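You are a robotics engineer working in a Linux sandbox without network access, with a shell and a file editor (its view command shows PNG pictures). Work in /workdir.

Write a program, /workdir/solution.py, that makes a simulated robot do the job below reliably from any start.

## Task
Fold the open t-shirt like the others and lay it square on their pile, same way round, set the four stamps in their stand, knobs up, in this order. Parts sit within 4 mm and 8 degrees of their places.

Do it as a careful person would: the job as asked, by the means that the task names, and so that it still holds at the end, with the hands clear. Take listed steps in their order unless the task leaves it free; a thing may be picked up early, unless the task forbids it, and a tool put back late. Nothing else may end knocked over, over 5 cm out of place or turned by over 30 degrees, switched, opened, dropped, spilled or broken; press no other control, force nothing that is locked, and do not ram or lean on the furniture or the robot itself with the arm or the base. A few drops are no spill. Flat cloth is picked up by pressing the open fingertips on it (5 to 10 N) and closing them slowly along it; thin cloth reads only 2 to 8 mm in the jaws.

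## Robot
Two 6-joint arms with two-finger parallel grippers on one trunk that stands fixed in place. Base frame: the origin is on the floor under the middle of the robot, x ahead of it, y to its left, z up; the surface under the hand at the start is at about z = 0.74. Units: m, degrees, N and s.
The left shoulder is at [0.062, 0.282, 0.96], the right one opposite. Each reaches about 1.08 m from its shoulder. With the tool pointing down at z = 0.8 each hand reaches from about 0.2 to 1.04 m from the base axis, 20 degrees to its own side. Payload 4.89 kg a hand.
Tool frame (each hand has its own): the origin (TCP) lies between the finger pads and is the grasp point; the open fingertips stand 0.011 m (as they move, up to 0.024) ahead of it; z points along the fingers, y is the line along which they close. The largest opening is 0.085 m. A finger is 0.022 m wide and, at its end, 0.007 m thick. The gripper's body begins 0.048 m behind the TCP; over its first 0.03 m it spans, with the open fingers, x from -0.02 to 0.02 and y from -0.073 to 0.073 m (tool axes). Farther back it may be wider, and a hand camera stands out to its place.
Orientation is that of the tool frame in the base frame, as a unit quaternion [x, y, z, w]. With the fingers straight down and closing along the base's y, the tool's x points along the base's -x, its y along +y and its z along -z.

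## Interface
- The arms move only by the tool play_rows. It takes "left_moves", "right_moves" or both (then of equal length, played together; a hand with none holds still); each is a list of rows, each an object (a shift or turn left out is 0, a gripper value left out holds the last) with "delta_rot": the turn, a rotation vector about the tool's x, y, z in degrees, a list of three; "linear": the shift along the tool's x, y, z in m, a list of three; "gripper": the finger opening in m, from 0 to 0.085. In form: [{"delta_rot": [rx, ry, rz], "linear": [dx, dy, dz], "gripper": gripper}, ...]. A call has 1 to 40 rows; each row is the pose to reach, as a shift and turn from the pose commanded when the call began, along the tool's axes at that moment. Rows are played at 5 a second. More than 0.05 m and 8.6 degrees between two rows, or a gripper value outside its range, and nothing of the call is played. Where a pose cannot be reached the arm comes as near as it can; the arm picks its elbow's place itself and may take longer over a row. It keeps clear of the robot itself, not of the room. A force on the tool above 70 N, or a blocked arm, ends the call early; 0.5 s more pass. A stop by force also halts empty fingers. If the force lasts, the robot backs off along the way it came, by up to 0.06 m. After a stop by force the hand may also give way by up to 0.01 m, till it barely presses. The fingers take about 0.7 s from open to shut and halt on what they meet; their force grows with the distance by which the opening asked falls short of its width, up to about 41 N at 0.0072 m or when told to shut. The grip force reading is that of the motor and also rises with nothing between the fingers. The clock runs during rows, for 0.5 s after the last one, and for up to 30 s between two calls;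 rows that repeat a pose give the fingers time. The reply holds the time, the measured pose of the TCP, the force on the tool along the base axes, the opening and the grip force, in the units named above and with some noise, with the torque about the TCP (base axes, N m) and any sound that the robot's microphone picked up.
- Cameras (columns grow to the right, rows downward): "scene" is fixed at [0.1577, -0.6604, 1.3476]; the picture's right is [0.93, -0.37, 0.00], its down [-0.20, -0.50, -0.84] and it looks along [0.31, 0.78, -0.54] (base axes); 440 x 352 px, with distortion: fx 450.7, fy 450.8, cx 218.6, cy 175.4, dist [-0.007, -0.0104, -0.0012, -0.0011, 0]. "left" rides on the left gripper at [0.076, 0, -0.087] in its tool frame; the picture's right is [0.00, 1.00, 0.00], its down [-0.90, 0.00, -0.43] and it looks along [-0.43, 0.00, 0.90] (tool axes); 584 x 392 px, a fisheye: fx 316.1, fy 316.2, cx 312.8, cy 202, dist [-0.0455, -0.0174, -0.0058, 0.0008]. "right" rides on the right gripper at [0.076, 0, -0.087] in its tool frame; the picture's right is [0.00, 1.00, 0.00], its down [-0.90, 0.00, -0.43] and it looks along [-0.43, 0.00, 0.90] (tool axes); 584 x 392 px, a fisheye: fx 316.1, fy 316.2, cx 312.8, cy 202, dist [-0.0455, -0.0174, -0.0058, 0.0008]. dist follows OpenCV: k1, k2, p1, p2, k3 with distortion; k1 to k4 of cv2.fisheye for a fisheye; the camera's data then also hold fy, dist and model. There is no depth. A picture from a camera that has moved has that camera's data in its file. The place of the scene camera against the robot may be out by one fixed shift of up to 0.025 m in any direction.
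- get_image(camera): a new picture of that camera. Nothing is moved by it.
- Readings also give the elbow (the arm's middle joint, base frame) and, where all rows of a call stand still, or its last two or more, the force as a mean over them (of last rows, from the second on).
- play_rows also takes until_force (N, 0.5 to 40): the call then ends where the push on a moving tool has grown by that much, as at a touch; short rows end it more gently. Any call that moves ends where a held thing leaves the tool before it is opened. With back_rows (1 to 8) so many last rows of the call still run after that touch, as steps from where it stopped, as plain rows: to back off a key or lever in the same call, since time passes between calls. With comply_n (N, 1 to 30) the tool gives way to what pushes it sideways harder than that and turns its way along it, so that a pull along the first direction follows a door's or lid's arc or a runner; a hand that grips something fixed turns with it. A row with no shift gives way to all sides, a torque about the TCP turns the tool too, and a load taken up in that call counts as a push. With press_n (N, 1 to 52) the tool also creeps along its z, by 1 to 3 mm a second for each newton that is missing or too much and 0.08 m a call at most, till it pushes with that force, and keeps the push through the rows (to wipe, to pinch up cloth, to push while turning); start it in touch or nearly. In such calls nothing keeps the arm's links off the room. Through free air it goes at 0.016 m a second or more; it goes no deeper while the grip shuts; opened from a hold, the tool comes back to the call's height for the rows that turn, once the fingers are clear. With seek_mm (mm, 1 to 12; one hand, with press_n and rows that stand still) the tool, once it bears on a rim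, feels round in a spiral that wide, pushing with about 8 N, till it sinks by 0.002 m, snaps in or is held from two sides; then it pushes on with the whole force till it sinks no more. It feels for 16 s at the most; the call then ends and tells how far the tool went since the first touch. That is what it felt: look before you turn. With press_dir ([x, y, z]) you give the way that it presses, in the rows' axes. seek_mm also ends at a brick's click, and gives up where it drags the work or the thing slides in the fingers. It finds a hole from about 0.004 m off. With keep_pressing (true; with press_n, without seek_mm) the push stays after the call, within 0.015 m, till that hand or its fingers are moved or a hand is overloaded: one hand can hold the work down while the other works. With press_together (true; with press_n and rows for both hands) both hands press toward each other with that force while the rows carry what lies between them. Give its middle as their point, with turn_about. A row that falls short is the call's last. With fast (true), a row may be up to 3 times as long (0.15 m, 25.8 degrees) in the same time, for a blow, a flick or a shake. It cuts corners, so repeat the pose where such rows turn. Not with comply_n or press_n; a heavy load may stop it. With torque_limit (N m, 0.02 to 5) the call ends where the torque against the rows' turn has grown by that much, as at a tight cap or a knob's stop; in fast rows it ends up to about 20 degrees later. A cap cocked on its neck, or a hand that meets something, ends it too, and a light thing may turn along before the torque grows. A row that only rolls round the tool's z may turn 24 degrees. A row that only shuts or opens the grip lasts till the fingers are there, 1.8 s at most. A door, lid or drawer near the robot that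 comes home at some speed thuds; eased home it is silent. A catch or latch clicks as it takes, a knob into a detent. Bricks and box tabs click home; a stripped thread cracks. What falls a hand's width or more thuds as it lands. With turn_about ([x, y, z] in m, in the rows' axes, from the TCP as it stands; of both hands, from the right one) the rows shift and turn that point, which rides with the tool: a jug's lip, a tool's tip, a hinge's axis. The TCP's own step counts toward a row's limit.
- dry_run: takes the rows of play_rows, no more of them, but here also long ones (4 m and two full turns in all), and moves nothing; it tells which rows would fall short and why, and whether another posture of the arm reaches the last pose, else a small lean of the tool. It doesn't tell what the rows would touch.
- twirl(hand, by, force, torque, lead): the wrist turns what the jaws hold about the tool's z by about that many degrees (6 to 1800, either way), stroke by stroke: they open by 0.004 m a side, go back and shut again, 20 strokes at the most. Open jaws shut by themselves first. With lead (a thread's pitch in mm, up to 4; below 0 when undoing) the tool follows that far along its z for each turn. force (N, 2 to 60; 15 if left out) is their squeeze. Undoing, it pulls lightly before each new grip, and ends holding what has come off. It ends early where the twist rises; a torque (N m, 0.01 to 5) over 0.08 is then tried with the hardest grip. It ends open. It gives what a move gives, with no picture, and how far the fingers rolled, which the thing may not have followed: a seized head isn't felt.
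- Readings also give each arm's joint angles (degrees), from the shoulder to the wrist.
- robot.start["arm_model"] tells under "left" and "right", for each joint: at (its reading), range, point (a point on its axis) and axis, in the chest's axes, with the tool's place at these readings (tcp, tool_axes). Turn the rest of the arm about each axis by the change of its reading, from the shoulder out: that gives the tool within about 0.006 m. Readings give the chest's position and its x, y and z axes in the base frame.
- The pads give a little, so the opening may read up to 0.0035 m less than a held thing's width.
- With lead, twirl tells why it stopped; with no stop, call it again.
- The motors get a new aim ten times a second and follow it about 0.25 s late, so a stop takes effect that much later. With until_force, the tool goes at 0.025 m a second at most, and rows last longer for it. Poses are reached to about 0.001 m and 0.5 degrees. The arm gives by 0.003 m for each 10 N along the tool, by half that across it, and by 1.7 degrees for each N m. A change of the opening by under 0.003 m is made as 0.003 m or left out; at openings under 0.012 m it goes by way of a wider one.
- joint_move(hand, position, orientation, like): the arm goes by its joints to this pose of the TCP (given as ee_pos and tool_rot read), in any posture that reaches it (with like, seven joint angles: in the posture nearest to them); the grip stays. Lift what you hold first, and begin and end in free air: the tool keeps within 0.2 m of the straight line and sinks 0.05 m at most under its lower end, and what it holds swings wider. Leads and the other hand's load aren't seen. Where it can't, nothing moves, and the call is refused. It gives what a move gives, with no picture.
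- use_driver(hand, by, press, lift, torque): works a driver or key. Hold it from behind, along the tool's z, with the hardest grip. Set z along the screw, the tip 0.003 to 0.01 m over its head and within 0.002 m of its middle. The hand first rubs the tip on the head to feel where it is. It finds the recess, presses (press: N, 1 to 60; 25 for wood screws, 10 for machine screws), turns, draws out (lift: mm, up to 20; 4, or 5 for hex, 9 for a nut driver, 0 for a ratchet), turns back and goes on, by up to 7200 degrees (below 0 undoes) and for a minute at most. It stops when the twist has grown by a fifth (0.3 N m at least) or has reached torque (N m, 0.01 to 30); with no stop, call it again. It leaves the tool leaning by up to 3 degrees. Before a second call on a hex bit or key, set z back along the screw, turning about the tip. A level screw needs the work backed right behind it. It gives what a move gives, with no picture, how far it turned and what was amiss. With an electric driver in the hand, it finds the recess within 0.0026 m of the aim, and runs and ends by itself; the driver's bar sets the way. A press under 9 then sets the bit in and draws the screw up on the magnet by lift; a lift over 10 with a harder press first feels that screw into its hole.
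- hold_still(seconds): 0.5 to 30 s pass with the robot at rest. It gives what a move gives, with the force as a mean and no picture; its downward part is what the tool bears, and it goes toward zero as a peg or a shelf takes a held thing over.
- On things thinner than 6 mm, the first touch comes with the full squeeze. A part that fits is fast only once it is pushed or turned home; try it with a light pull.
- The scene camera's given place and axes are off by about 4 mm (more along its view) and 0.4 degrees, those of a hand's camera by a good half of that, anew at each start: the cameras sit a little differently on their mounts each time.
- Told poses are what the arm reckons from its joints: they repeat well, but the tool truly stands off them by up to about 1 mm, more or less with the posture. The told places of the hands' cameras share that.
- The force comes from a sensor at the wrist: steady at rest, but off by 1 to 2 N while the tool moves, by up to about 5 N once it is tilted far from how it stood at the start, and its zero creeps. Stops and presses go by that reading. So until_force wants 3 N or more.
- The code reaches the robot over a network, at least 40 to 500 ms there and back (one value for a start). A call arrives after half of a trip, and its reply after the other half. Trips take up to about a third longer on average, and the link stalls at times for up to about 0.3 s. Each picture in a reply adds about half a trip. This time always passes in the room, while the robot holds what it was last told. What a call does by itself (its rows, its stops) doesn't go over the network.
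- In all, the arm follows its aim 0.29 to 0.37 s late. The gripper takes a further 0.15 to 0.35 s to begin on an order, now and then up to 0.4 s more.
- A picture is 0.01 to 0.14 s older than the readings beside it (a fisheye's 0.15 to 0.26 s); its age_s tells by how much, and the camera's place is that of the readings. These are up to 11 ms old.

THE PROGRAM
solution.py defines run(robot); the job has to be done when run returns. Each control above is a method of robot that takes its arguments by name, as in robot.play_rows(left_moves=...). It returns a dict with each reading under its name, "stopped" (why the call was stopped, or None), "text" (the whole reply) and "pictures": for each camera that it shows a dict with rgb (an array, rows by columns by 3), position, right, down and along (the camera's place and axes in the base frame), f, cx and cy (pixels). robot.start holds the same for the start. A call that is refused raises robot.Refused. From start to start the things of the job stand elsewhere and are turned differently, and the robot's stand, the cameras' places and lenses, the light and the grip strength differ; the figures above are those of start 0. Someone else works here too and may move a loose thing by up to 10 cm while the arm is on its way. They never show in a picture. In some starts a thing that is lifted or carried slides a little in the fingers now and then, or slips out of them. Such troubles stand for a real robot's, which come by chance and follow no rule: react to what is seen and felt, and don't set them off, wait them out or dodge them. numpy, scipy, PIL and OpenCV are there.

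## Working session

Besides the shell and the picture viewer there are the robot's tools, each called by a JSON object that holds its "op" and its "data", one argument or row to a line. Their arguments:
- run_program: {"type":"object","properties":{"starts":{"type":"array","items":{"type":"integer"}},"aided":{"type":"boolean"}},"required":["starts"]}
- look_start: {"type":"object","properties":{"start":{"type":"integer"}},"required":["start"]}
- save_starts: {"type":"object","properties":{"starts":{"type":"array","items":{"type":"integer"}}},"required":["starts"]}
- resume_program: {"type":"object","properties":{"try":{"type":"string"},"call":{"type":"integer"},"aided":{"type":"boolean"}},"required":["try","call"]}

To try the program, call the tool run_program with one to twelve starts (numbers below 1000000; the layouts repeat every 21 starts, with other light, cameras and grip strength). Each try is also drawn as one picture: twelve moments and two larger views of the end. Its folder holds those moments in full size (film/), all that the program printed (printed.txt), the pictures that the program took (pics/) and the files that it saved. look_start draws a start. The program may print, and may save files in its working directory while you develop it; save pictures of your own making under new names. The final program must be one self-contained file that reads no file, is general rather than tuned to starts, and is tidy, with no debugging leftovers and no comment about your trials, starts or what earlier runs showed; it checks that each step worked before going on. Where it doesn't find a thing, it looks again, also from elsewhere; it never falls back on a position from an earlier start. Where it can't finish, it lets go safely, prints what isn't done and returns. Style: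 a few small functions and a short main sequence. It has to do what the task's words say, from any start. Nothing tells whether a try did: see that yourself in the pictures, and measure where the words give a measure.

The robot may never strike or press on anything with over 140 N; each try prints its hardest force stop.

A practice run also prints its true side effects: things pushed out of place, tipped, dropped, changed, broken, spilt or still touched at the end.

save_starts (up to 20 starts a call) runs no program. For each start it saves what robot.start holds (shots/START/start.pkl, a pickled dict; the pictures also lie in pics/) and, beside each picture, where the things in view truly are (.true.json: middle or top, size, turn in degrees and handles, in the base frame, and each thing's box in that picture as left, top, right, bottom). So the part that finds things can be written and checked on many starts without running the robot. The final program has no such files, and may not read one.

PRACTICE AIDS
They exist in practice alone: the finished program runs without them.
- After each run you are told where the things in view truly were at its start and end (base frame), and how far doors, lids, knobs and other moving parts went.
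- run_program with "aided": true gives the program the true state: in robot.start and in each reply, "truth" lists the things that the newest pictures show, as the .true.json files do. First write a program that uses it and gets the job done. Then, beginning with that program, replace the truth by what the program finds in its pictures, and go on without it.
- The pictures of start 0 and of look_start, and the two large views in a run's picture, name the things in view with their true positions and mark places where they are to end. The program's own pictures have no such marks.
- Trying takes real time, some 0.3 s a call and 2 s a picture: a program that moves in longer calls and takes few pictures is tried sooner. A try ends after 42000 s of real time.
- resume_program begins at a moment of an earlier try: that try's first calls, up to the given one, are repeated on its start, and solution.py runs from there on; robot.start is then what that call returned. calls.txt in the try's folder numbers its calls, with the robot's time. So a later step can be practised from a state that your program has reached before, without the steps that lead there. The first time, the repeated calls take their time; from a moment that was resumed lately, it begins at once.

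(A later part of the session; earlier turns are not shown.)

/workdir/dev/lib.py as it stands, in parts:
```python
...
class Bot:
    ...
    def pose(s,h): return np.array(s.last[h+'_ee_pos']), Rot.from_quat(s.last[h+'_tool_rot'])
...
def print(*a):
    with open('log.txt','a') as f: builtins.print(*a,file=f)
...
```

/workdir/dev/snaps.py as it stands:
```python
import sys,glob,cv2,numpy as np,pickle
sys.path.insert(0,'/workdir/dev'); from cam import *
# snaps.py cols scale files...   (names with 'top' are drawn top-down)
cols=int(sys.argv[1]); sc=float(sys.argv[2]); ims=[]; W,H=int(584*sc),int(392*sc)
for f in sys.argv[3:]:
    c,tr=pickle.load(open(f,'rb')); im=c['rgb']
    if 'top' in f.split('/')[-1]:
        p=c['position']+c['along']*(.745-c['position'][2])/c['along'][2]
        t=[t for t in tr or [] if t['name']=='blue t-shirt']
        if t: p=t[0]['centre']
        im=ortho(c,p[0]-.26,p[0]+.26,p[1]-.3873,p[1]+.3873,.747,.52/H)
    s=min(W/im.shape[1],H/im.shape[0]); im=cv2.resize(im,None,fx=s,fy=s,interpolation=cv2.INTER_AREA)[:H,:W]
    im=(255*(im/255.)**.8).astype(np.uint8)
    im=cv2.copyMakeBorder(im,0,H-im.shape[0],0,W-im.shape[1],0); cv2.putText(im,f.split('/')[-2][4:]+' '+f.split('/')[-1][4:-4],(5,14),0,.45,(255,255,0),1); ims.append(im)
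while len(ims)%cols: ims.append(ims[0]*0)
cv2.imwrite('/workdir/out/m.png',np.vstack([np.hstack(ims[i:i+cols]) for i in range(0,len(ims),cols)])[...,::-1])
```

View /workdir/out/m.png

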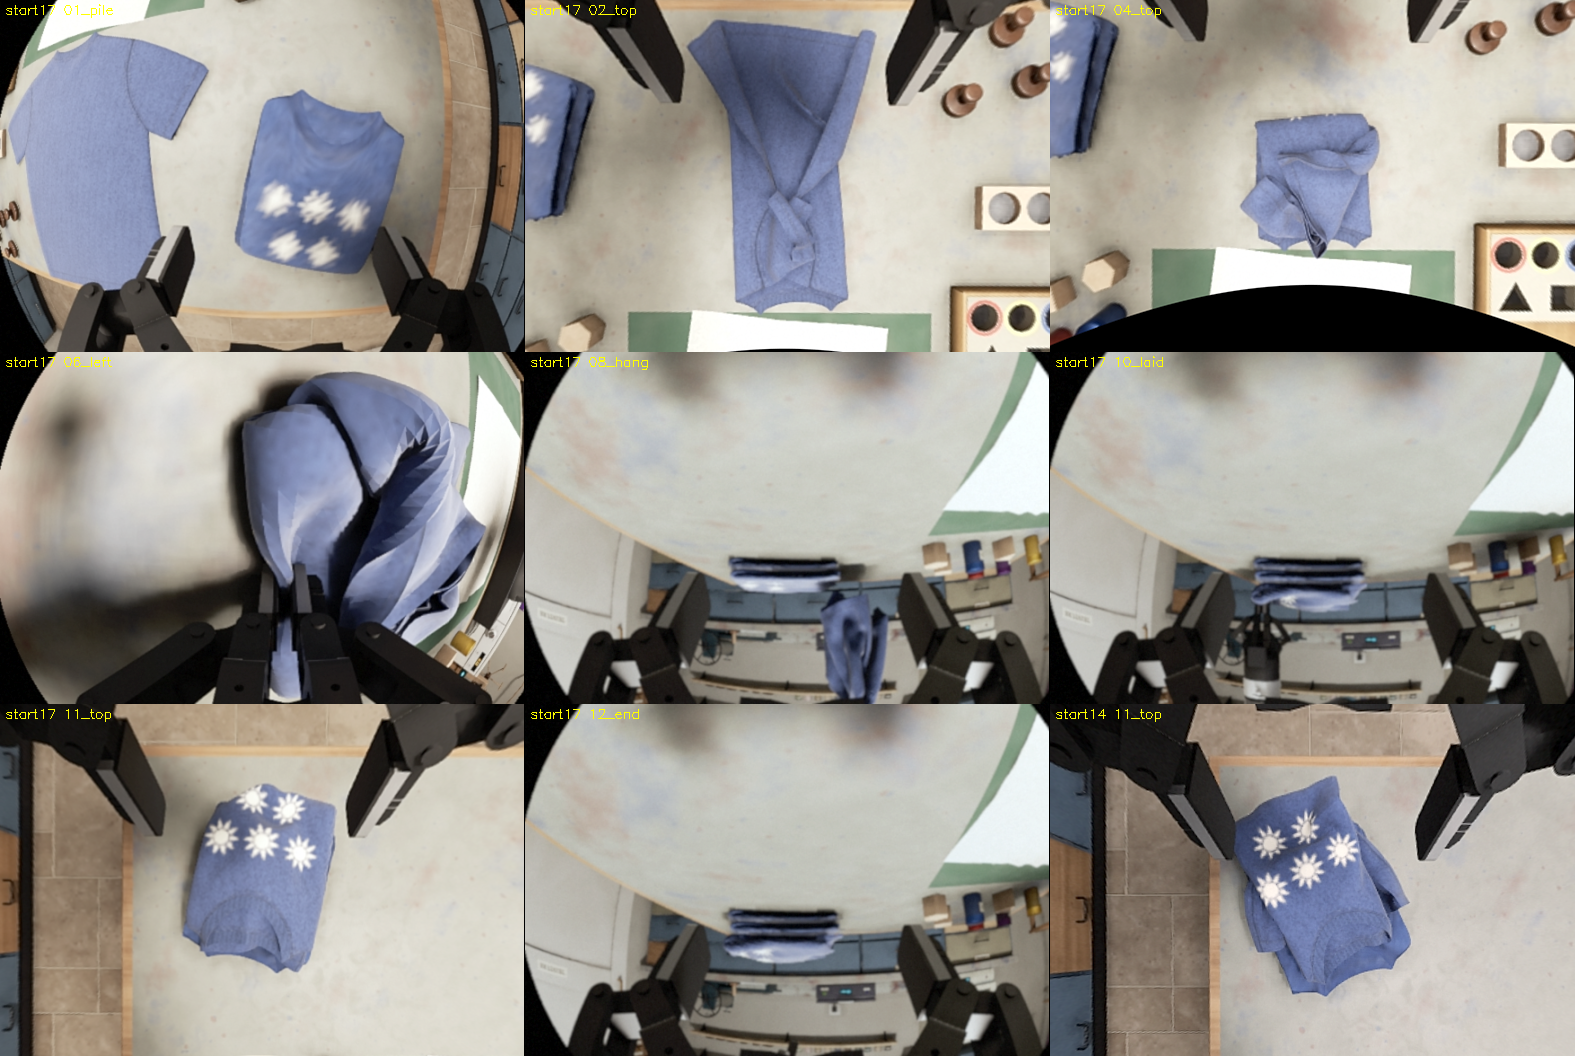

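```bash
cd /workdir; cat > dev/core.py <<'EOF'
"""Folds a t-shirt on to its pile, then sets four stamps in their stand."""
from collections import namedtuple

import cv2
import numpy as np
from scipy.optimize import least_squares, minimize
from scipy.spatial.transform import Rotation, Slerp

TABLE = 0.74
OPEN = 0.085
UP = np.array([0.0, 0.0, 1.0])
Pose = namedtuple('Pose', 'pos rot grip', defaults=[None])


class Trouble(Exception):
    """A step cannot be finished."""


# ---------------------------------------------------------------- geometry

def unit(degrees):
    return np.array([np.cos(np.radians(degrees)), np.sin(np.radians(degrees))])


def azimuth(vector):
    return np.degrees(np.arctan2(vector[1], vector[0]))


def wrap(degrees):
    return (degrees + 180) % 360 - 180


def orient(yaw, lean=(0, 0)):
    """Fingers down, turned by yaw, their tips swung by the level vector lean (degrees)."""
    swing = Rotation.from_rotvec([lean[1], -lean[0], 0], degrees=True)
    return swing * Rotation.from_euler('yz', [180, yaw], degrees=True)


def tips_at(xy, height, rot, grip=None):
    """The pose that has the lowest edge of the nearly shut fingertips this high over the table."""
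    x, y, z = rot.as_matrix().T
    edge = 0.011 * abs(x[2]) + 0.008 * abs(y[2])
    return Pose(np.r_[xy, TABLE + height + edge] - 0.023 * z, rot, grip)


def between(a, b, share):
    return Pose(a.pos + (b.pos - a.pos) * share, Slerp([0, 1], Rotation.concatenate([a.rot, b.rot]))(share), b.grip)


def shifted(pose, shift, grip=None):
    return Pose(pose.pos + shift, pose.rot, pose.grip if grip is None else grip)


class Frame:
    """Level axes on the table: u along the heading, v to its left."""

    def __init__(self, origin, heading):
        self.origin, self.heading = np.asarray(origin, float), heading
        self.axes = np.array([unit(heading), unit(heading + 90)])

    def at(self, uv):
        return self.origin + np.asarray(uv) @ self.axes

    def local(self, xy):
        return (np.asarray(xy) - self.origin) @ self.axes.T


# ---------------------------------------------------------------- moving

class Hand:
    """One arm, moved through poses given in the base frame."""

    def __init__(self, robot, side):
        self.robot, self.side = robot, side
        self.base = np.array(robot.start['arm_model'][side]['point'][0][:2])
        self.read(robot.start)
        self.aim = self.pose

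    def read(self, reply):
        self.reply = reply
        self.pose = Pose(np.array(reply[self.side + '_ee_pos']), Rotation.from_quat(reply[self.side + '_tool_rot']))
        self.gap = reply[self.side + '_finger_gap']

    def rows(self, poses):
        back = self.aim.rot.inv()
        rows = [{'linear': back.apply(pose.pos - self.aim.pos).tolist(),
                 'delta_rot': (back * pose.rot).as_rotvec(degrees=True).tolist(),
                 **({} if pose.grip is None else {'gripper': float(pose.grip)})} for pose in poses]
        return {self.side + '_moves': rows}

    def move(self, ways, step=0.045, **options):
        """Passes through the poses; tells whether the call ran to its end."""
        poses = []
        for a, b in zip([self.aim] + ways, ways):
            turn = np.degrees((a.rot.inv() * b.rot).magnitude())
            count = int(max(np.linalg.norm(b.pos - a.pos) / step, turn / 8.4)) + 1
            poses += [between(a, b, (i + 1) / count) for i in range(count)]
        for first in range(0, len(poses), 40):
            part = poses[first:first + 40]
            self.read(self.robot.play_rows(**self.rows(part), **options))
            short = self.reply['stopped'] or np.linalg.norm(self.pose.pos - part[-1].pos) > 0.008
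            self.aim = self.pose if short or 'press_n' in options else Pose(*part[-1][:2])
            if short:
                return False
        return True

    def picture(self):
        self.read(self.robot.get_image(camera=self.side))
        return self.reply['pictures'][self.side]
EOF
cat > dev/dbg.py <<'EOF'


import os, builtins, pickle
np.set_printoptions(precision=4, suppress=True, linewidth=160)
START = int(os.getcwd().split('start')[-1]) if 'start' in os.getcwd() else -1
def log(*a):
    with open('log.txt', 'a') as f: builtins.print(*a, file=f)
_n = [0]
def snap(hand, name):
    c = hand.picture(); _n[0] += 1
    pickle.dump((c, hand.reply.get('truth')), open(f'snap{_n[0]:02d}_{name}.pkl', 'wb')); return c
def say(hand, tag):
    L = hand.reply; h = hand.side
    log(tag, 't', L['t'], 'p', L[h + '_ee_pos'], 'F', L[h + '_ft_force'], 'gap', L[h + '_finger_gap'], 'gf', L[h + '_grip_force'], L['stopped'])
def things(hand, name):
    return [t for t in hand.reply.get('truth') or [] if t['name'] == name]
EOF
cat > dev/s1.py <<'EOF'

def run(robot):
    L,R=Hand(robot,'left'),Hand(robot,'right')
    A=START%21 in (0,8,11,15,16,18)
    h,o=(L,R) if A else (R,L)
    y0={0:0,18:0,4:.1,3:.25,1:.2}[START%21]
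    C=np.array([.46+.3*(START%21==18),.12] if A else [.79,y0-.35])
    r=robot.dry_run(**h.rows([Pose(np.r_[C,.9],orient(0)),Pose(np.r_[1.3,C[1],.9],orient(0)),Pose(np.r_[C,.9],orient(0))])); log({k:v for k,v in r.items() if k!='pictures'})
    r=robot.dry_run(**h.rows([Pose(np.r_[C,.9],orient(0))])); log({k:v for k,v in r.items() if k!='pictures'})
    r=robot.dry_run(**h.rows([Pose(np.r_[C,.9],orient(y)) for y in (0,90,170,250)])); log(r['text'])
    r=robot.dry_run(**h.rows([Pose(o.pose.pos,orient(0))])); log(r['text'])
    log(robot.start['arm_model'][h.side])
    view=orient(0,(-15,0))
    h.move([Pose(np.r_[C,1.0],view)]*2); snap(h,'wide'); log(h.reply['truth'])
    stamps=[np.array(t['centre']) for t in things(h,'round stamp')]; st=things(h,'stamp stand')[0]
    S=Frame(st['centre'][:2],st['yaw'])
    for yaw in (0,90,-90):
        h.move([Pose(np.r_[S.origin,.87],orient(yaw,-15*unit(yaw)))]*2); snap(h,'stand')
    h.move([Pose(np.r_[S.origin,.87],orient(0))])
    for i,p in enumerate(stamps):
        d=p[:2]-h.base; r=np.linalg.norm(d); lean=d/r*np.interp(r,[.89,.96],[0,15]); yaw=azimuth(d) if r>.89 else 0
        Rg=orient(yaw,lean)
        ok=h.move([Pose(np.r_[p[:2],.85],Rg,.06)]*2); snap(h,'hover'); t=things(h,'round stamp'); log(ok,r,t)
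        p=min([np.array(x['centre']) for x in t],key=lambda q:np.linalg.norm(q-p))
        zg=(.782,.778,.786,.782)[i]
        h.move([Pose(np.r_[p[:2],zg],Rg,.06)],step=.02); snap(h,'down')
        h.move([shifted(h.aim,0,0)]); say(h,'grip')
        h.move([shifted(h.aim,UP*.06)]); say(h,'lift'); snap(h,'held'); log(things(h,'round stamp'))
        hole=S.at([(i-1.5)*.056,0])+unit(45)*(0,.0015,.003,.005)[i]
        h.move([Pose(np.r_[hole,zg+.06],Rg),Pose(np.r_[hole,zg+.024],Rg)]); snap(h,'over'); log(things(h,'stamp stand'))
        h.move([Pose(np.r_[hole,zg-.002],Rg)],until_force=5); say(h,'in'); log(h.reply['text'])
        h.move([shifted(h.aim,0,.05)]); h.move([shifted(h.aim,UP*.07)]); snap(h,'after'); log(things(h,'round stamp'))
EOF
cat > dev/mk.sh <<'EOF'
#!/bin/bash
cd /workdir/dev; cat "$@" > /workdir/solution.py; python3 -c "import ast;ast.parse(open('/workdir/solution.py').read())"
EOF
dev/mk.sh core.py dbg.py s1.py; python3 - <<'EOF'
import sys,pickle; sys.path.insert(0,'/workdir/dev')
from core import *
import lib
print(orient(30,20*unit(70)).as_quat(), lib.orient(30,20,70).as_quat())
s=pickle.load(open('/workdir/shots/0/start.pkl','rb')); print(s['arm_model']['left'])
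EOF
```

```text
[-0.2549  0.9513  0.1422  0.0996] [-0.2549  0.9513  0.1422  0.0996]
{'at': [-0.84, 9.79, 0.0, 102.96, 112.8, 89.97, -0.84], 'range': [[-170.0, 170.0], [-95.0, 112.0], [0.0, 0.0], [2.0, 164.0], [-66.0, 273.0], [-170.0, 170.0], [-175.0, 175.0]], 'point': [[0.06, 0.42, 0.0], [0.062, 0.282, 0.0], [0.062, 0.282, 0.0], [0.1323, 0.4141, 0.4188], [0.4938, 0.4193, 0.2673], [0.4957, 0.2923, 0.2673], [0.5958, 0.2937, 0.1673]], 'axis': [[0.0, 0.0, -1.0], [-0.0146, 0.9999, 0.0], [0.0, 0.0, 0.0], [-0.0146, 0.9999, 0.0], [0.0146, -0.9999, 0.0], [0.9999, 0.0146, 0.001], [-0.001, 0.0006, 1.0]], 'slides': [False, False, False, False, False, False, False], 'tcp': [0.5959, 0.2937, 0.0253], 'tool_axes': [[-1.0, 0.0, -0.001], [0.0, 1.0, -0.0006], [0.001, -0.0006, -1.0]]}
```

{"op": "run_program", "data": {
  "starts": [0,4,18,3],
  "aided": true
}}

```text
start 0: the program crashed; ended at 2 s after 6 calls; force stops 0; side effects: none; picture: runs/008_start0/film.png
truly, at the start (base frame, m): blue t-shirt middle [0.506, -0.25, 0.742], its own corners (two of the hem, then the upper outer ends) [[0.283, -0.428, 0.742], [0.266, -0.096, 0.742], [0.608, 0.008, 0.743], [0.634, -0.496, 0.743]], the middle of its top edge [0.709, -0.239, 0.742], 100% lying open; round stamp middle [0.33, 0.109, 0.763], turned 72.0 degrees; round stamp middle [0.319, 0.242, 0.763], turned 2.0 degrees; round stamp middle [0.407, -0.052, 0.763], turned -17.0 degrees; round stamp middle [0.457, 0.216, 0.763], turned 17.0 degrees; stamp stand middle [0.565, 0.15, 0.749], turned -90.0 degrees; kit case middle [0.855, 0.11, 0.757], turned 90.0 degrees; napkin middle [0.88, -0.26, 0.741], its own corners [[1.044, -0.128, 0.741], [0.748, -0.097, 0.742], [0.722, -0.392, 0.741], [1.008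, -0.422, 0.741]], 99% lying open; hexagonal resist block middle [0.75, -0.545, 0.758], turned 107.0 degrees
truly, at the end (base frame, m): blue t-shirt middle [0.506, -0.25, 0.742], its own corners (two of the hem, then the upper outer ends) [[0.283, -0.428, 0.742], [0.266, -0.096, 0.742], [0.608, 0.008, 0.743], [0.634, -0.496, 0.743]], the middle of its top edge [0.709, -0.239, 0.742], 100% lying open; round stamp middle [0.33, 0.109, 0.763], turned 72.0 degrees; round stamp middle [0.319, 0.242, 0.763], turned 2.0 degrees; round stamp middle [0.407, -0.052, 0.763], turned -17.0 degrees; round stamp middle [0.457, 0.216, 0.763], turned 17.0 degrees; stamp stand middle [0.565, 0.15, 0.749], turned -90.0 degrees; napkin middle [0.88, -0.26, 0.741], its own corners [[1.044, -0.128, 0.741], [0.748, -0.097, 0.742], [0.722, -0.392, 0.741], [1.008, -0.422, 0.741]], 99% lying open; kit case middle [0.855, 0.11, 0.757], turned 90.0 degrees; hexagonal resist block middle [0.75, -0.545, 0.758], turned 107.0 degrees
Traceback (most recent call last):
  File "solution.py", line 139, in run
    h.move([Pose(np.r_[C,1.0],view)]*2); snap(h,'wide'); log(h.reply['truth'])
                                         ~~~~^^^^^^^^^^
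  File "solution.py", line 119, in snap
    c = hand.picture(); _n[0] += 1
  File "solution.py", line 108, in picture
    self.read(self.robot.get_image(camera=self.side))
    ~~~~~~~~~^^^^^^^^^^^^^^^^^^^^^^^^^^^^^^^^^^^^^^^^
  File "solution.py", line 81, in read
    self.pose = Pose(np.array(reply[self.side + '_ee_pos']), Rotation.from_quat(reply[self.side + '_tool_rot']))
                              ~~~~~^^^^^^^^^^^^^^^^^^^^^^^
KeyError: 'left_ee_pos'

start 4: the program crashed; ended at 3 s after 6 calls; force stops 0; side effects: none; picture: runs/008_start4/film.png
truly, at the start (base frame, m): blue t-shirt middle [0.744, 0.1, 0.742], its own corners (two of the hem, then the upper outer ends) [[0.966, 0.278, 0.742], [0.984, -0.054, 0.742], [0.642, -0.158, 0.743], [0.616, 0.346, 0.743]], the middle of its top edge [0.541, 0.089, 0.742], 100% lying open; round stamp middle [0.825, -0.194, 0.763], turned -135.0 degrees; round stamp middle [0.903, -0.417, 0.763], turned 20.0 degrees; round stamp middle [0.921, -0.295, 0.763], turned 89.0 degrees; round stamp middle [0.758, -0.325, 0.763], turned 95.0 degrees; stamp stand middle [0.685, -0.3, 0.749], turned 90.0 degrees; kit case middle [0.395, -0.26, 0.757], turned -90.0 degrees; napkin middle [0.37, 0.11, 0.741], its own corners [[0.206, -0.023, 0.741], [0.502, -0.053, 0.742], [0.528, 0.242, 0.741], [0.242, 0.272, 0.741]], 99% lying open
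truly, at the end (base frame, m): blue t-shirt middle [0.744, 0.1, 0.742], its own corners (two of the hem, then the upper outer ends) [[0.966, 0.278, 0.742], [0.984, -0.054, 0.742], [0.642, -0.158, 0.743], [0.616, 0.346, 0.743]], the middle of its top edge [0.541, 0.089, 0.742], 100% lying open; round stamp middle [0.825, -0.194, 0.763], turned -135.0 degrees; round stamp middle [0.903, -0.417, 0.763], turned 20.0 degrees; round stamp middle [0.921, -0.295, 0.763], turned 89.0 degrees; round stamp middle [0.758, -0.325, 0.763], turned 95.0 degrees; stamp stand middle [0.685, -0.3, 0.749], turned 90.0 degrees; napkin middle [0.37, 0.11, 0.741], its own corners [[0.206, -0.023, 0.741], [0.502, -0.053, 0.742], [0.528, 0.242, 0.741], [0.242, 0.272, 0.741]], 99% lying open; kit case middle [0.395, -0.26, 0.757], turned -90.0 degrees
Traceback (most recent call last):
  File "solution.py", line 139, in run
    h.move([Pose(np.r_[C,1.0],view)]*2); snap(h,'wide'); log(h.reply['truth'])
                                         ~~~~^^^^^^^^^^
  File "solution.py", line 119, in snap
    c = hand.picture(); _n[0] += 1
  File "solution.py", line 108, in picture
    self.read(self.robot.get_image(camera=self.side))
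    ~~~~~~~~~^^^^^^^^^^^^^^^^^^^^^^^^^^^^^^^^^^^^^^^^
  File "solution.py", line 81, in read
    self.pose = Pose(np.array(reply[self.side + '_ee_pos']), Rotation.from_quat(reply[self.side + '_tool_rot']))
                              ~~~~~^^^^^^^^^^^^^^^^^^^^^^^
KeyError: 'right_ee_pos'

start 18: the program crashed; ended at 3 s after 6 calls; force stops 0; side effects: none; picture: runs/008_start18/film.png
truly, at the start (base frame, m): blue t-shirt middle [0.806, -0.25, 0.742], its own corners (two of the hem, then the upper outer ends) [[0.583, -0.428, 0.742], [0.566, -0.096, 0.742], [0.908, 0.008, 0.743], [0.934, -0.496, 0.743]], the middle of its top edge [1.009, -0.239, 0.742], 100% lying open; round stamp middle [0.771, 0.147, 0.763], turned -76.0 degrees; round stamp middle [0.657, 0.232, 0.763], turned -23.0 degrees; round stamp middle [0.722, 0.048, 0.763], turned -4.0 degrees; round stamp middle [0.6, 0.093, 0.763], turned -89.0 degrees
truly, at the end (base frame, m): blue t-shirt middle [0.806, -0.25, 0.742], its own corners (two of the hem, then the upper outer ends) [[0.583, -0.428, 0.742], [0.566, -0.096, 0.742], [0.908, 0.008, 0.743], [0.934, -0.496, 0.743]], the middle of its top edge [1.009, -0.239, 0.742], 100% lying open; round stamp middle [0.771, 0.147, 0.763], turned -76.0 degrees; round stamp middle [0.657, 0.232, 0.763], turned -23.0 degrees; round stamp middle [0.722, 0.048, 0.763], turned -4.0 degrees; round stamp middle [0.6, 0.093, 0.763], turned -89.0 degrees; stamp stand middle [0.865, 0.15, 0.749], turned -90.0 degrees; kit case middle [1.155, 0.11, 0.757], turned 90.0 degrees
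Traceback (most recent call last):
  File "solution.py", line 139, in run
    h.move([Pose(np.r_[C,1.0],view)]*2); snap(h,'wide'); log(h.reply['truth'])
                                         ~~~~^^^^^^^^^^
  File "solution.py", line 119, in snap
    c = hand.picture(); _n[0] += 1
  File "solution.py", line 108, in picture
    self.read(self.robot.get_image(camera=self.side))
    ~~~~~~~~~^^^^^^^^^^^^^^^^^^^^^^^^^^^^^^^^^^^^^^^^
  File "solution.py", line 81, in read
    self.pose = Pose(np.array(reply[self.side + '_ee_pos']), Rotation.from_quat(reply[self.side + '_tool_rot']))
                              ~~~~~^^^^^^^^^^^^^^^^^^^^^^^
KeyError: 'left_ee_pos'

start 3: the program crashed; ended at 3 s after 6 calls; force stops 0; side effects: none; picture: runs/008_start3/film.png
truly, at the start (base frame, m): blue t-shirt middle [0.744, 0.25, 0.742], its own corners (two of the hem, then the upper outer ends) [[0.966, 0.428, 0.742], [0.984, 0.096, 0.742], [0.642, -0.008, 0.743], [0.616, 0.496, 0.743]], the middle of its top edge [0.541, 0.239, 0.742], 100% lying open; round stamp middle [0.789, 0.005, 0.763], turned -69.0 degrees; round stamp middle [0.901, -0.16, 0.763], turned -62.0 degrees; round stamp middle [0.863, 0.042, 0.763], turned -89.0 degrees; round stamp middle [0.83, -0.077, 0.763], turned 30.0 degrees; stamp stand middle [0.685, -0.15, 0.749], turned 90.0 degrees; napkin middle [0.37, 0.26, 0.741], its own corners [[0.206, 0.127, 0.741], [0.502, 0.097, 0.742], [0.528, 0.392, 0.741], [0.242, 0.422, 0.741]], 99% lying open; hexagonal resist block middle [0.5, 0.545, 0.758], turned -73.0 degrees; blue indigo pot middle [0.425, 0.545, 0.766], turned -90.0 degrees; kit case middle [0.395, -0.11, 0.757], turned -90.0 degrees; triangular resist block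 middle [0.356, 0.547, 0.758], turned -73.0 degrees
truly, at the end (base frame, m): blue t-shirt middle [0.744, 0.25, 0.742], its own corners (two of the hem, then the upper outer ends) [[0.966, 0.428, 0.742], [0.984, 0.096, 0.742], [0.642, -0.008, 0.743], [0.616, 0.496, 0.743]], the middle of its top edge [0.541, 0.239, 0.742], 100% lying open; round stamp middle [0.789, 0.005, 0.763], turned -69.0 degrees; round stamp middle [0.901, -0.16, 0.763], turned -62.0 degrees; round stamp middle [0.863, 0.042, 0.763], turned -89.0 degrees; round stamp middle [0.83, -0.077, 0.763], turned 30.0 degrees; stamp stand middle [0.685, -0.15, 0.749], turned 90.0 degrees; napkin middle [0.37, 0.26, 0.741], its own corners [[0.206, 0.127, 0.741], [0.502, 0.097, 0.742], [0.528, 0.392, 0.741], [0.242, 0.422, 0.741]], 99% lying open; hexagonal resist block middle [0.5, 0.545, 0.758], turned -73.0 degrees; blue indigo pot middle [0.425, 0.545, 0.766], turned -90.0 degrees; kit case middle [0.395, -0.11, 0.757], turned -90.0 degrees; triangular resist block middle [0.356, 0.547, 0.758], turned -73.0 degrees
Traceback (most recent call last):
  File "solution.py", line 139, in run
    h.move([Pose(np.r_[C,1.0],view)]*2); snap(h,'wide'); log(h.reply['truth'])
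                                         ~~~~^^^^^^^^^^
  File "solution.py", line 119, in snap
    c = hand.picture(); _n[0] += 1
  File "solution.py", line 108, in picture
    self.read(self.robot.get_image(camera=self.side))
    ~~~~~~~~~^^^^^^^^^^^^^^^^^^^^^^^^^^^^^^^^^^^^^^^^
  File "solution.py", line 81, in read
    self.pose = Pose(np.array(reply[self.side + '_ee_pos']), Rotation.from_quat(reply[self.side + '_tool_rot']))
                              ~~~~~^^^^^^^^^^^^^^^^^^^^^^^
KeyError: 'right_ee_pos'
```

```bash
cd /workdir; head -c 3000 runs/008_start0/log.txt; python3 - <<'EOF'
import re
s=open('/workdir/dev/core.py').read()
s=s.replace("""        self.read(self.robot.get_image(camera=self.side))
        return self.reply['pictures'][self.side]""","""        return self.robot.get_image(camera=self.side)['pictures'][self.side]""")
open('/workdir/dev/core.py','w').write(s)
s=open('/workdir/dev/dbg.py').read()
s=s.replace("""    c = hand.picture(); _n[0] += 1
    pickle.dump((c, hand.reply.get('truth')),""","""    r = hand.robot.get_image(camera=hand.side); c = r['pictures'][hand.side]; _n[0] += 1; hand.truth = r.get('truth')
    pickle.dump((c, hand.truth),""").replace("hand.reply.get('truth') or []","hand.truth or []")
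open('/workdir/dev/dbg.py','w').write(s)
s=open('/workdir/dev/s1.py').read().replace("log(h.reply['truth'])","log(h.truth)")
open('/workdir/dev/s1.py','w').write(s)
open('/workdir/dev/tail.py','w').write('''

_run = run
def run(robot):
    import traceback
    try: _run(robot)
    except Exception: log(traceback.format_exc()); builtins.print('EXC')
''')
EOF
dev/mk.sh core.py dbg.py s1.py tail.py
```

```text
{'stopped': None, 'text': 'left hand would fall short: row 2, 3 (row 2: joint 3 at its end (1 is at the shoulder); short by 0.384 m and 0.0 degrees; another posture of the arm reaches the last pose)', 'left hand would fall short': 'row 2, 3 (row 2: joint 3 at its end (1 is at the shoulder); short by 0.384 m and 0.0 degrees; another posture of the arm reaches the last pose)', 'truth': [{'name': 'blue t-shirt', 'centre': [0.506, -0.25, 0.742], 'corners': [[0.283, -0.428, 0.742], [0.634, -0.496, 0.743], [0.608, 0.008, 0.743], [0.266, -0.096, 0.742]], 'top_z': 0.748, 'own_corners': [[0.283, -0.428, 0.742], [0.266, -0.096, 0.742], [0.608, 0.008, 0.743], [0.634, -0.496, 0.743]], 'lies_open': 1.0, 'neck': [0.709, -0.239, 0.742]}, {'name': 'round stamp', 'centre': [0.33, 0.109, 0.763], 'size': [0.046, 0.046, 0.046], 'yaw': 72.0, 'tilt': 0, 'foot_top_z': [0.74, 0.786]}, {'name': 'round stamp', 'centre': [0.319, 0.242, 0.763], 'size': [0.046, 0.046, 0.046], 'yaw': 2.0, 'tilt': 0, 'foot_top_z': [0.74, 0.786]}, {'name': 'round stamp', 'centre': [0.407, -0.052, 0.763], 'size': [0.046, 0.046, 0.046], 'yaw': -17.0, 'tilt': 0, 'foot_top_z': [0.74, 0.786]}, {'name': 'round stamp', 'centre': [0.457, 0.216, 0.763], 'size': [0.046, 0.046, 0.046], 'yaw': 17.0, 'tilt': 0, 'foot_top_z': [0.74, 0.786]}, {'name': 'stamp stand', 'centre': [0.565, 0.15, 0.749], 'size': [0.232, 0.064, 0.018], 'yaw':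 -90.0, 'tilt': 0, 'foot_top_z': [0.74, 0.758]}, {'name': 'kit case', 'centre': [0.855, 0.11, 0.757], 'size': [0.226, 0.345, 0.034], 'yaw': 90.0, 'tilt': 0, 'foot_top_z': [0.74, 0.774]}, {'name': 'napkin', 'centre': [0.88, -0.26, 0.741], 'corners': [[1.008, -0.422, 0.741], [1.044, -0.128, 0.741], [0.748, -0.097, 0.742], [0.722, -0.392, 0.741]], 'top_z': 0.75, 'own_corners': [[1.044, -0.128, 0.741], [0.748, -0.097, 0.742], [0.722, -0.392, 0.741], [1.008, -0.422, 0.741]], 'lies_open': 0.99}, {'name': 'hexagonal resist block', 'centre': [0.75, -0.545, 0.758], 'size': [0.048, 0.042, 0.036], 'yaw': 107.0, 'tilt': 0, 'foot_top_z': [0.74, 0.776]}]}
{'stopped': None, 'text': 'every row is in reach', 'every row is in reach': '', 'truth': [{'name': 'blue t-shirt', 'centre': [0.506, -0.25, 0.742], 'corners': [[0.283, -0.428, 0.742], [0.634, -0.496, 0.743], [0.608, 0.008, 0.743], [0.266, -0.096, 0.742]], 'top_z': 0.748, 'own_corners': [[0.283, -0.428, 0.742], [0.266, -0.096, 0.742], [0.608, 0.008, 0.743], [0.634, -0.496, 0.743]], 'lies_open': 1.0, 'neck': [0.709, -0.239, 0.742]}, {'name': 'round stamp', 'centre': [0.33, 0.109, 0.763], 'size': [0.046, 0.046, 0.046], 'yaw': 72.0, 'tilt': 0, 'foot_top_z': [0.74, 0.786]}, {'name': 'round stamp', 'centre': [0.319, 0.242, 0.763], 'size': [0.046, 0.046, 0.046], 'yaw': 2.0, 'tilt': 0, 'foot_top_z': [0.74, 0.786]}, {'name': 'round stamp', 'centre': [0.407, -0.052, 0.763], 'size': [0.046, 0.046, 0.046], 'yaw': -17.0, 'tilt': 0, 'foot_top_z': [0.74, 0.786]}, {'name': 'round stamp', 'centre': [0.457, 0.216, 0.763], 'size': [0.046, 0.046, 0.046], 'yaw': 
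```

{"op": "run_program", "data": {
  "starts": [0,4,18],
  "aided": true
}}

```text
start 0: the program ran to its end; ended at 65 s after 65 calls; force stops 0; side effects: none; picture: runs/009_start0/film.png
truly, at the start (base frame, m): blue t-shirt middle [0.506, -0.25, 0.742], its own corners (two of the hem, then the upper outer ends) [[0.283, -0.428, 0.742], [0.266, -0.096, 0.742], [0.608, 0.008, 0.743], [0.634, -0.496, 0.743]], the middle of its top edge [0.709, -0.239, 0.742], 100% lying open; round stamp middle [0.33, 0.109, 0.763], turned 72.0 degrees; round stamp middle [0.319, 0.242, 0.763], turned 2.0 degrees; round stamp middle [0.407, -0.052, 0.763], turned -17.0 degrees; round stamp middle [0.457, 0.216, 0.763], turned 17.0 degrees; stamp stand middle [0.565, 0.15, 0.749], turned -90.0 degrees; kit case middle [0.855, 0.11, 0.757], turned 90.0 degrees; napkin middle [0.88, -0.26, 0.741], its own corners [[1.044, -0.128, 0.741], [0.748, -0.097, 0.742], [0.722, -0.392, 0.741], [1.008, -0.422, 0.741]], 99% lying open; hexagonal resist block middle [0.75, -0.545, 0.758], turned 107.0 degrees
truly, at the end (base frame, m): blue t-shirt middle [0.506, -0.25, 0.742], its own corners (two of the hem, then the upper outer ends) [[0.283, -0.428, 0.742], [0.266, -0.096, 0.742], [0.608, 0.008, 0.743], [0.634, -0.496, 0.743]], the middle of its top edge [0.709, -0.239, 0.742], 100% lying open; round stamp middle [0.565, 0.234, 0.769], turned 72.0 degrees; round stamp middle [0.566, 0.178, 0.769], turned 3.0 degrees; round stamp middle [0.566, 0.122, 0.769], turned -11.0 degrees; round stamp middle [0.563, 0.064, 0.775], turned 16.0 degrees; stamp stand middle [0.565, 0.15, 0.749], turned -90.0 degrees; kit case middle [0.855, 0.11, 0.757], turned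 90.0 degrees; napkin middle [0.88, -0.26, 0.741], its own corners [[1.044, -0.128, 0.741], [0.748, -0.097, 0.742], [0.722, -0.392, 0.741], [1.008, -0.422, 0.741]], 99% lying open; hexagonal resist block middle [0.75, -0.545, 0.758], turned 107.0 degrees

start 4: the program ran to its end; ended at 75 s after 65 calls; force stops 0; side effects: none; picture: runs/009_start4/film.png
truly, at the start (base frame, m): blue t-shirt middle [0.744, 0.1, 0.742], its own corners (two of the hem, then the upper outer ends) [[0.966, 0.278, 0.742], [0.984, -0.054, 0.742], [0.642, -0.158, 0.743], [0.616, 0.346, 0.743]], the middle of its top edge [0.541, 0.089, 0.742], 100% lying open; round stamp middle [0.825, -0.194, 0.763], turned -135.0 degrees; round stamp middle [0.903, -0.417, 0.763], turned 20.0 degrees; round stamp middle [0.921, -0.295, 0.763], turned 89.0 degrees; round stamp middle [0.758, -0.325, 0.763], turned 95.0 degrees; stamp stand middle [0.685, -0.3, 0.749], turned 90.0 degrees; kit case middle [0.395, -0.26, 0.757], turned -90.0 degrees; napkin middle [0.37, 0.11, 0.741], its own corners [[0.206, -0.023, 0.741], [0.502, -0.053, 0.742], [0.528, 0.242, 0.741], [0.242, 0.272, 0.741]], 99% lying open
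truly, at the end (base frame, m): blue t-shirt middle [0.744, 0.1, 0.742], its own corners (two of the hem, then the upper outer ends) [[0.966, 0.278, 0.742], [0.984, -0.054, 0.742], [0.642, -0.158, 0.743], [0.616, 0.346, 0.743]], the middle of its top edge [0.541, 0.089, 0.742], 100% lying open; round stamp middle [0.685, -0.384, 0.769], turned -135.0 degrees; round stamp middle [0.685, -0.327, 0.769], turned 20.0 degrees; round stamp middle [0.681, -0.274, 0.775], turned 93.0 degrees; round stamp middle [0.682, -0.219, 0.774], turned 97.0 degrees; stamp stand middle [0.685, -0.3, 0.749], turned 90.0 degrees; kit case middle [0.395, -0.26, 0.757], turned -90.0 degrees; napkin middle [0.37, 0.11, 0.741], its own corners [[0.206, -0.023, 0.741], [0.502, -0.053, 0.742], [0.528, 0.242, 0.741], [0.242, 0.272, 0.741]], 99% lying open

start 18: the program ran to its end; ended at 74 s after 65 calls; force stops 0; side effects: none; picture: runs/009_start18/film.png
truly, at the start (base frame, m): blue t-shirt middle [0.806, -0.25, 0.742], its own corners (two of the hem, then the upper outer ends) [[0.583, -0.428, 0.742], [0.566, -0.096, 0.742], [0.908, 0.008, 0.743], [0.934, -0.496, 0.743]], the middle of its top edge [1.009, -0.239, 0.742], 100% lying open; round stamp middle [0.771, 0.147, 0.763], turned -76.0 degrees; round stamp middle [0.657, 0.232, 0.763], turned -23.0 degrees; round stamp middle [0.722, 0.048, 0.763], turned -4.0 degrees; round stamp middle [0.6, 0.093, 0.763], turned -89.0 degrees
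truly, at the end (base frame, m): blue t-shirt middle [0.806, -0.25, 0.742], its own corners (two of the hem, then the upper outer ends) [[0.583, -0.428, 0.742], [0.566, -0.096, 0.742], [0.908, 0.008, 0.743], [0.934, -0.496, 0.743]], the middle of its top edge [1.009, -0.239, 0.742], 100% lying open; round stamp middle [0.763, 0.15, 0.763], turned -101.0 degrees; round stamp middle [0.865, 0.178, 0.769], turned -26.0 degrees; round stamp middle [0.862, 0.121, 0.773], turned -2.0 degrees; round stamp middle [0.863, 0.063, 0.774], turned -89.0 degrees; stamp stand middle [0.865, 0.15, 0.749], turned -90.0 degrees; kit case middle [1.155, 0.11, 0.757], turned 90.0 degrees
```

```bash
cd /workdir; for s in 0 4 18; do echo == $s; grep -E '^(grip|lift|in |True|False|left hand|right hand|every)' runs/009_start$s/log.txt | cut -c1-170; done; grep -A12 '^in ' runs/009_start0/log.txt | head -14 | cut -c1-200; python3 dev/snaps.py 3 0.9 runs/009_start0/snap0[1-9]*.pkl
```

```text
== 0
left hand would fall short: row 3, 4 (row 3: joint 6 at its end (1 is at the shoulder); short by 0.001 m and 16.0 degrees; another posture of the arm reaches the last pos
left hand would fall short: row 1 (row 1: the arm would meet the other arm; short by 0.082 m and 0.0 degrees; no clear posture reaches the last pose from here; it does wi
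True 0.4118507011041744 [{'name': 'round stamp', 'centre': [0.33, 0.109, 0.763], 'size': [0.046, 0.046, 0.046], 'yaw': 72.0, 'tilt': 0, 'foot_top_z': [0.74, 0.786]}, {'na
grip t 20.4 p [0.3297, 0.1094, 0.783] F [-0.4, 0.4, 2.2] gap 0.0255 gf 41.1 None
lift t 21.4 p [0.3298, 0.1095, 0.8424] F [0.4, 0.1, -0.7] gap 0.0255 gf 41.0 None
in t 25.3 p [0.565, 0.2342, 0.789] F [0.2, 0.3, 1.7] gap 0.0255 gf 40.7 stopped in row 1 (left hand): the force on the tool changed by as much as was asked; the commanded
True 0.3142689930616764 [{'name': 'round stamp', 'centre': [0.565, 0.234, 0.769], 'size': [0.046, 0.046, 0.046], 'yaw': 72.0, 'tilt': 0, 'foot_top_z': [0.746, 0.792]}, {'
grip t 33.5 p [0.3197, 0.2423, 0.7828] F [-1.0, 0.6, 16.9] gap 0.0255 gf 41.4 None
lift t 34.6 p [0.3185, 0.2427, 0.8369] F [0.6, 0.0, -0.6] gap 0.0255 gf 40.9 None
in t 38.3 p [0.5662, 0.1785, 0.7889] F [0.0, 0.1, 0.0] gap 0.0255 gf 40.6 stopped in row 1 (left hand): the force on the tool changed by as much as was asked; the command
True 0.5858267662031157 [{'name': 'round stamp', 'centre': [0.565, 0.234, 0.769], 'size': [0.046, 0.046, 0.046], 'yaw': 72.0, 'tilt': 0, 'foot_top_z': [0.746, 0.792]}, {'
grip t 46.3 p [0.4059, -0.0506, 0.787] F [0.2, 0.7, 0.5] gap 0.0255 gf 40.6 None
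lift t 47.4 p [0.4059, -0.0509, 0.8465] F [-0.2, 0.7, -0.6] gap 0.0255 gf 40.6 None
in t 50.8 p [0.5661, 0.1246, 0.8032] F [-0.1, 0.8, -0.2] gap 0.0252 gf 41.2 stopped in row 1 (left hand): the force on the tool changed by as much as was asked; the comma
True 0.44634627812943617 [{'name': 'round stamp', 'centre': [0.565, 0.234, 0.769], 'size': [0.046, 0.046, 0.046], 'yaw': 72.0, 'tilt': 0, 'foot_top_z': [0.746, 0.792]}, {
grip t 58.0 p [0.4573, 0.2153, 0.7832] F [-0.1, 0.6, 1.0] gap 0.0255 gf 40.9 None
lift t 59.0 p [0.457, 0.2155, 0.8428] F [0.2, 0.3, -0.4] gap 0.0255 gf 40.7 None
in t 62.4 p [0.5696, 0.069, 0.8013] F [0.1, 0.6, 0.7] gap 0.0255 gf 40.9 stopped in row 1 (left hand): the force on the tool changed by as much as was asked; the commande
== 4
every row is in reach
right hand would fall short: row 1 (row 1: the arm would meet the other arm; short by 0.081 m and 0.0 degrees; no clear posture reaches the last pose from here; it does w
True 0.7976847748327656 [{'name': 'round stamp', 'centre': [0.825, -0.194, 0.763], 'size': [0.046, 0.046, 0.046], 'yaw': -135.0, 'tilt': 0, 'foot_top_z': [0.74, 0.786]}, 
grip t 23.6 p [0.8254, -0.1943, 0.7824] F [0.1, 0.0, 0.4] gap 0.0252 gf 30.7 None
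lift t 24.8 p [0.8251, -0.1942, 0.8424] F [0.1, -0.2, -0.5] gap 0.0252 gf 30.8 None
in t 29.4 p [0.6851, -0.3837, 0.7884] F [0.5, 0.6, 1.1] gap 0.0252 gf 31.0 stopped in row 1 (right hand): the force on the tool changed by as much as was asked; the comma
True 0.8430053380613909 [{'name': 'round stamp', 'centre': [0.685, -0.384, 0.769], 'size': [0.046, 0.046, 0.046], 'yaw': -135.0, 'tilt': 0, 'foot_top_z': [0.746, 0.792]},
grip t 38.3 p [0.9035, -0.4164, 0.7822] F [-1.2, -0.4, 8.2] gap 0.0255 gf 30.7 None
lift t 39.6 p [0.9034, -0.4166, 0.8375] F [0.5, -0.4, -0.4] gap 0.0255 gf 30.5 None
in t 44.1 p [0.686, -0.3274, 0.7884] F [0.0, -0.2, 0.9] gap 0.0255 gf 31.0 stopped in row 1 (right hand): the force on the tool changed by as much as was asked; the comma
True 0.8700264363799528 [{'name': 'round stamp', 'centre': [0.685, -0.384, 0.769], 'size': [0.046, 0.046, 0.046], 'yaw': -135.0, 'tilt': 0, 'foot_top_z': [0.746, 0.792]},
grip t 53.4 p [0.9208, -0.2946, 0.7869] F [0.0, -0.4, 0.7] gap 0.0255 gf 31.2 None
lift t 54.7 p [0.9206, -0.2946, 0.8466] F [0.4, -0.1, -0.4] gap 0.0255 gf 30.5 None
in t 58.8 p [0.6869, -0.2699, 0.8044] F [-0.1, -0.1, 0.5] gap 0.0255 gf 30.6 stopped in row 1 (right hand): the force on the tool changed by as much as was asked; the com
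True 0.7044352347803167 [{'name': 'round stamp', 'centre': [0.685, -0.384, 0.769], 'size': [0.046, 0.046, 0.046], 'yaw': -135.0, 'tilt': 0, 'foot_top_z': [0.746, 0.792]},
grip t 67.3 p [0.7581, -0.3249, 0.7828] F [-0.1, 0.2, 0.7] gap 0.0252 gf 30.6 None
lift t 68.5 p [0.7576, -0.325, 0.8421] F [0.3, -0.1, -0.4] gap 0.0252 gf 30.6 None
in t 72.1 p [0.6889, -0.2126, 0.8006] F [0.3, 0.1, 0.5] gap 0.0252 gf 31.1 stopped in row 1 (right hand): the force on the tool changed by as much as was asked; the comma
== 18
left hand would fall short: row 3 (row 3: joint 6 at its end (1 is at the shoulder); short by 0.001 m and 8.0 degrees; another posture of the arm reaches the last pose)
left hand would fall short: row 1 (row 1: the arm would meet the other arm; short by 0.083 m and 0.0 degrees; no clear posture reaches the last pose from here; it does wi
False 0.7616101364871662 [{'name': 'round stamp', 'centre': [0.771, 0.147, 0.763], 'size': [0.046, 0.046, 0.046], 'yaw': -76.0, 'tilt': 0, 'foot_top_z': [0.74, 0.786]}, {
grip t 25.9 p [0.771, 0.1466, 0.7856] F [-0.4, -0.8, 6.1] gap 0.0327 gf 14.6 None
lift t 27.0 p [0.7706, 0.1468, 0.8429] F [0.0, -0.4, -0.5] gap 0.0327 gf 14.8 None
in t 30.7 p [0.8644, 0.2342, 0.7806] F [0.2, -0.4, 0.2] gap 0.0327 gf 15.5 None
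True 0.6259017494783027 [{'name': 'round stamp', 'centre': [0.763, 0.15, 0.763], 'size': [0.046, 0.046, 0.046], 'yaw': -101.0, 'tilt': 0, 'foot_top_z': [0.74, 0.786]}, {'
grip t 39.9 p [0.6573, 0.2314, 0.7832] F [1.3, -1.8, 7.7] gap 0.0251 gf 31.4 None
lift t 41.0 p [0.6567, 0.2311, 0.8396] F [0.6, -0.2, -0.5] gap 0.0251 gf 31.2 None
in t 44.6 p [0.8657, 0.1784, 0.799] F [0.4, 0.0, -1.0] gap 0.0251 gf 31.9 stopped in row 1 (left hand): the force on the tool changed by as much as was asked; the command
True 0.759360257058532 [{'name': 'round stamp', 'centre': [0.763, 0.15, 0.763], 'size': [0.046, 0.046, 0.046], 'yaw': -101.0, 'tilt': 0, 'foot_top_z': [0.74, 0.786]}, {'n
grip t 52.8 p [0.7223, 0.0486, 0.7862] F [0.3, -0.5, 0.3] gap 0.0255 gf 31.7 None
lift t 53.9 p [0.722, 0.0488, 0.8462] F [0.5, -0.2, -1.0] gap 0.0255 gf 32.0 None
in t 57.5 p [0.8679, 0.1243, 0.8041] F [0.3, -0.1, 0.7] gap 0.0255 gf 32.3 stopped in row 1 (left hand): the force on the tool changed by as much as was asked; the comman
True 0.6312915332871177 [{'name': 'round stamp', 'centre': [0.763, 0.15, 0.763], 'size': [0.046, 0.046, 0.046], 'yaw': -101.0, 'tilt': 0, 'foot_top_z': [0.74, 0.786]}, {'
grip t 66.4 p [0.5996, 0.0938, 0.7832] F [-0.3, -0.7, 4.2] gap 0.0255 gf 31.3 None
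lift t 67.5 p [0.5992, 0.0942, 0.8414] F [0.5, -0.3, -0.6] gap 0.0255 gf 32.0 None
in t 71.4 p [0.8677, 0.0698, 0.8018] F [0.4, -0.4, 0.6] gap 0.0255 gf 31.6 stopped in row 1 (left hand): the force on the tool changed by as much as was asked; the comman
in t 25.3 p [0.565, 0.2342, 0.789] F [0.2, 0.3, 1.7] gap 0.0255 gf 40.7 stopped in row 1 (left hand): the force on the tool changed by as much as was asked; the commanded pose now lies on the row's li
t: 25.3
left_ee_pos: [0.565, 0.2342, 0.789]
left_tool_rot: [-0.001, 1.0, 0.001, -0.002]
left_ft_force: [0.2, 0.3, 1.7]
left_moment: [-0.03, 0.04, 0.0]
left_finger_gap: 0.0255
left_grip_force: 40.7
left_joint angles: [5.8, 25.7, 0.0, 117.0, 142.5, 90.1, 5.9]
left_elbow: [0.243, 0.394, 1.3429]
right_ee_pos: [0.578, -0.2187, 0.9908]
right_tool_rot: [0.0, 1.0, 0.001, 0.001]
right_ft_force: [0.0, 0.5, 0.1]
--
```

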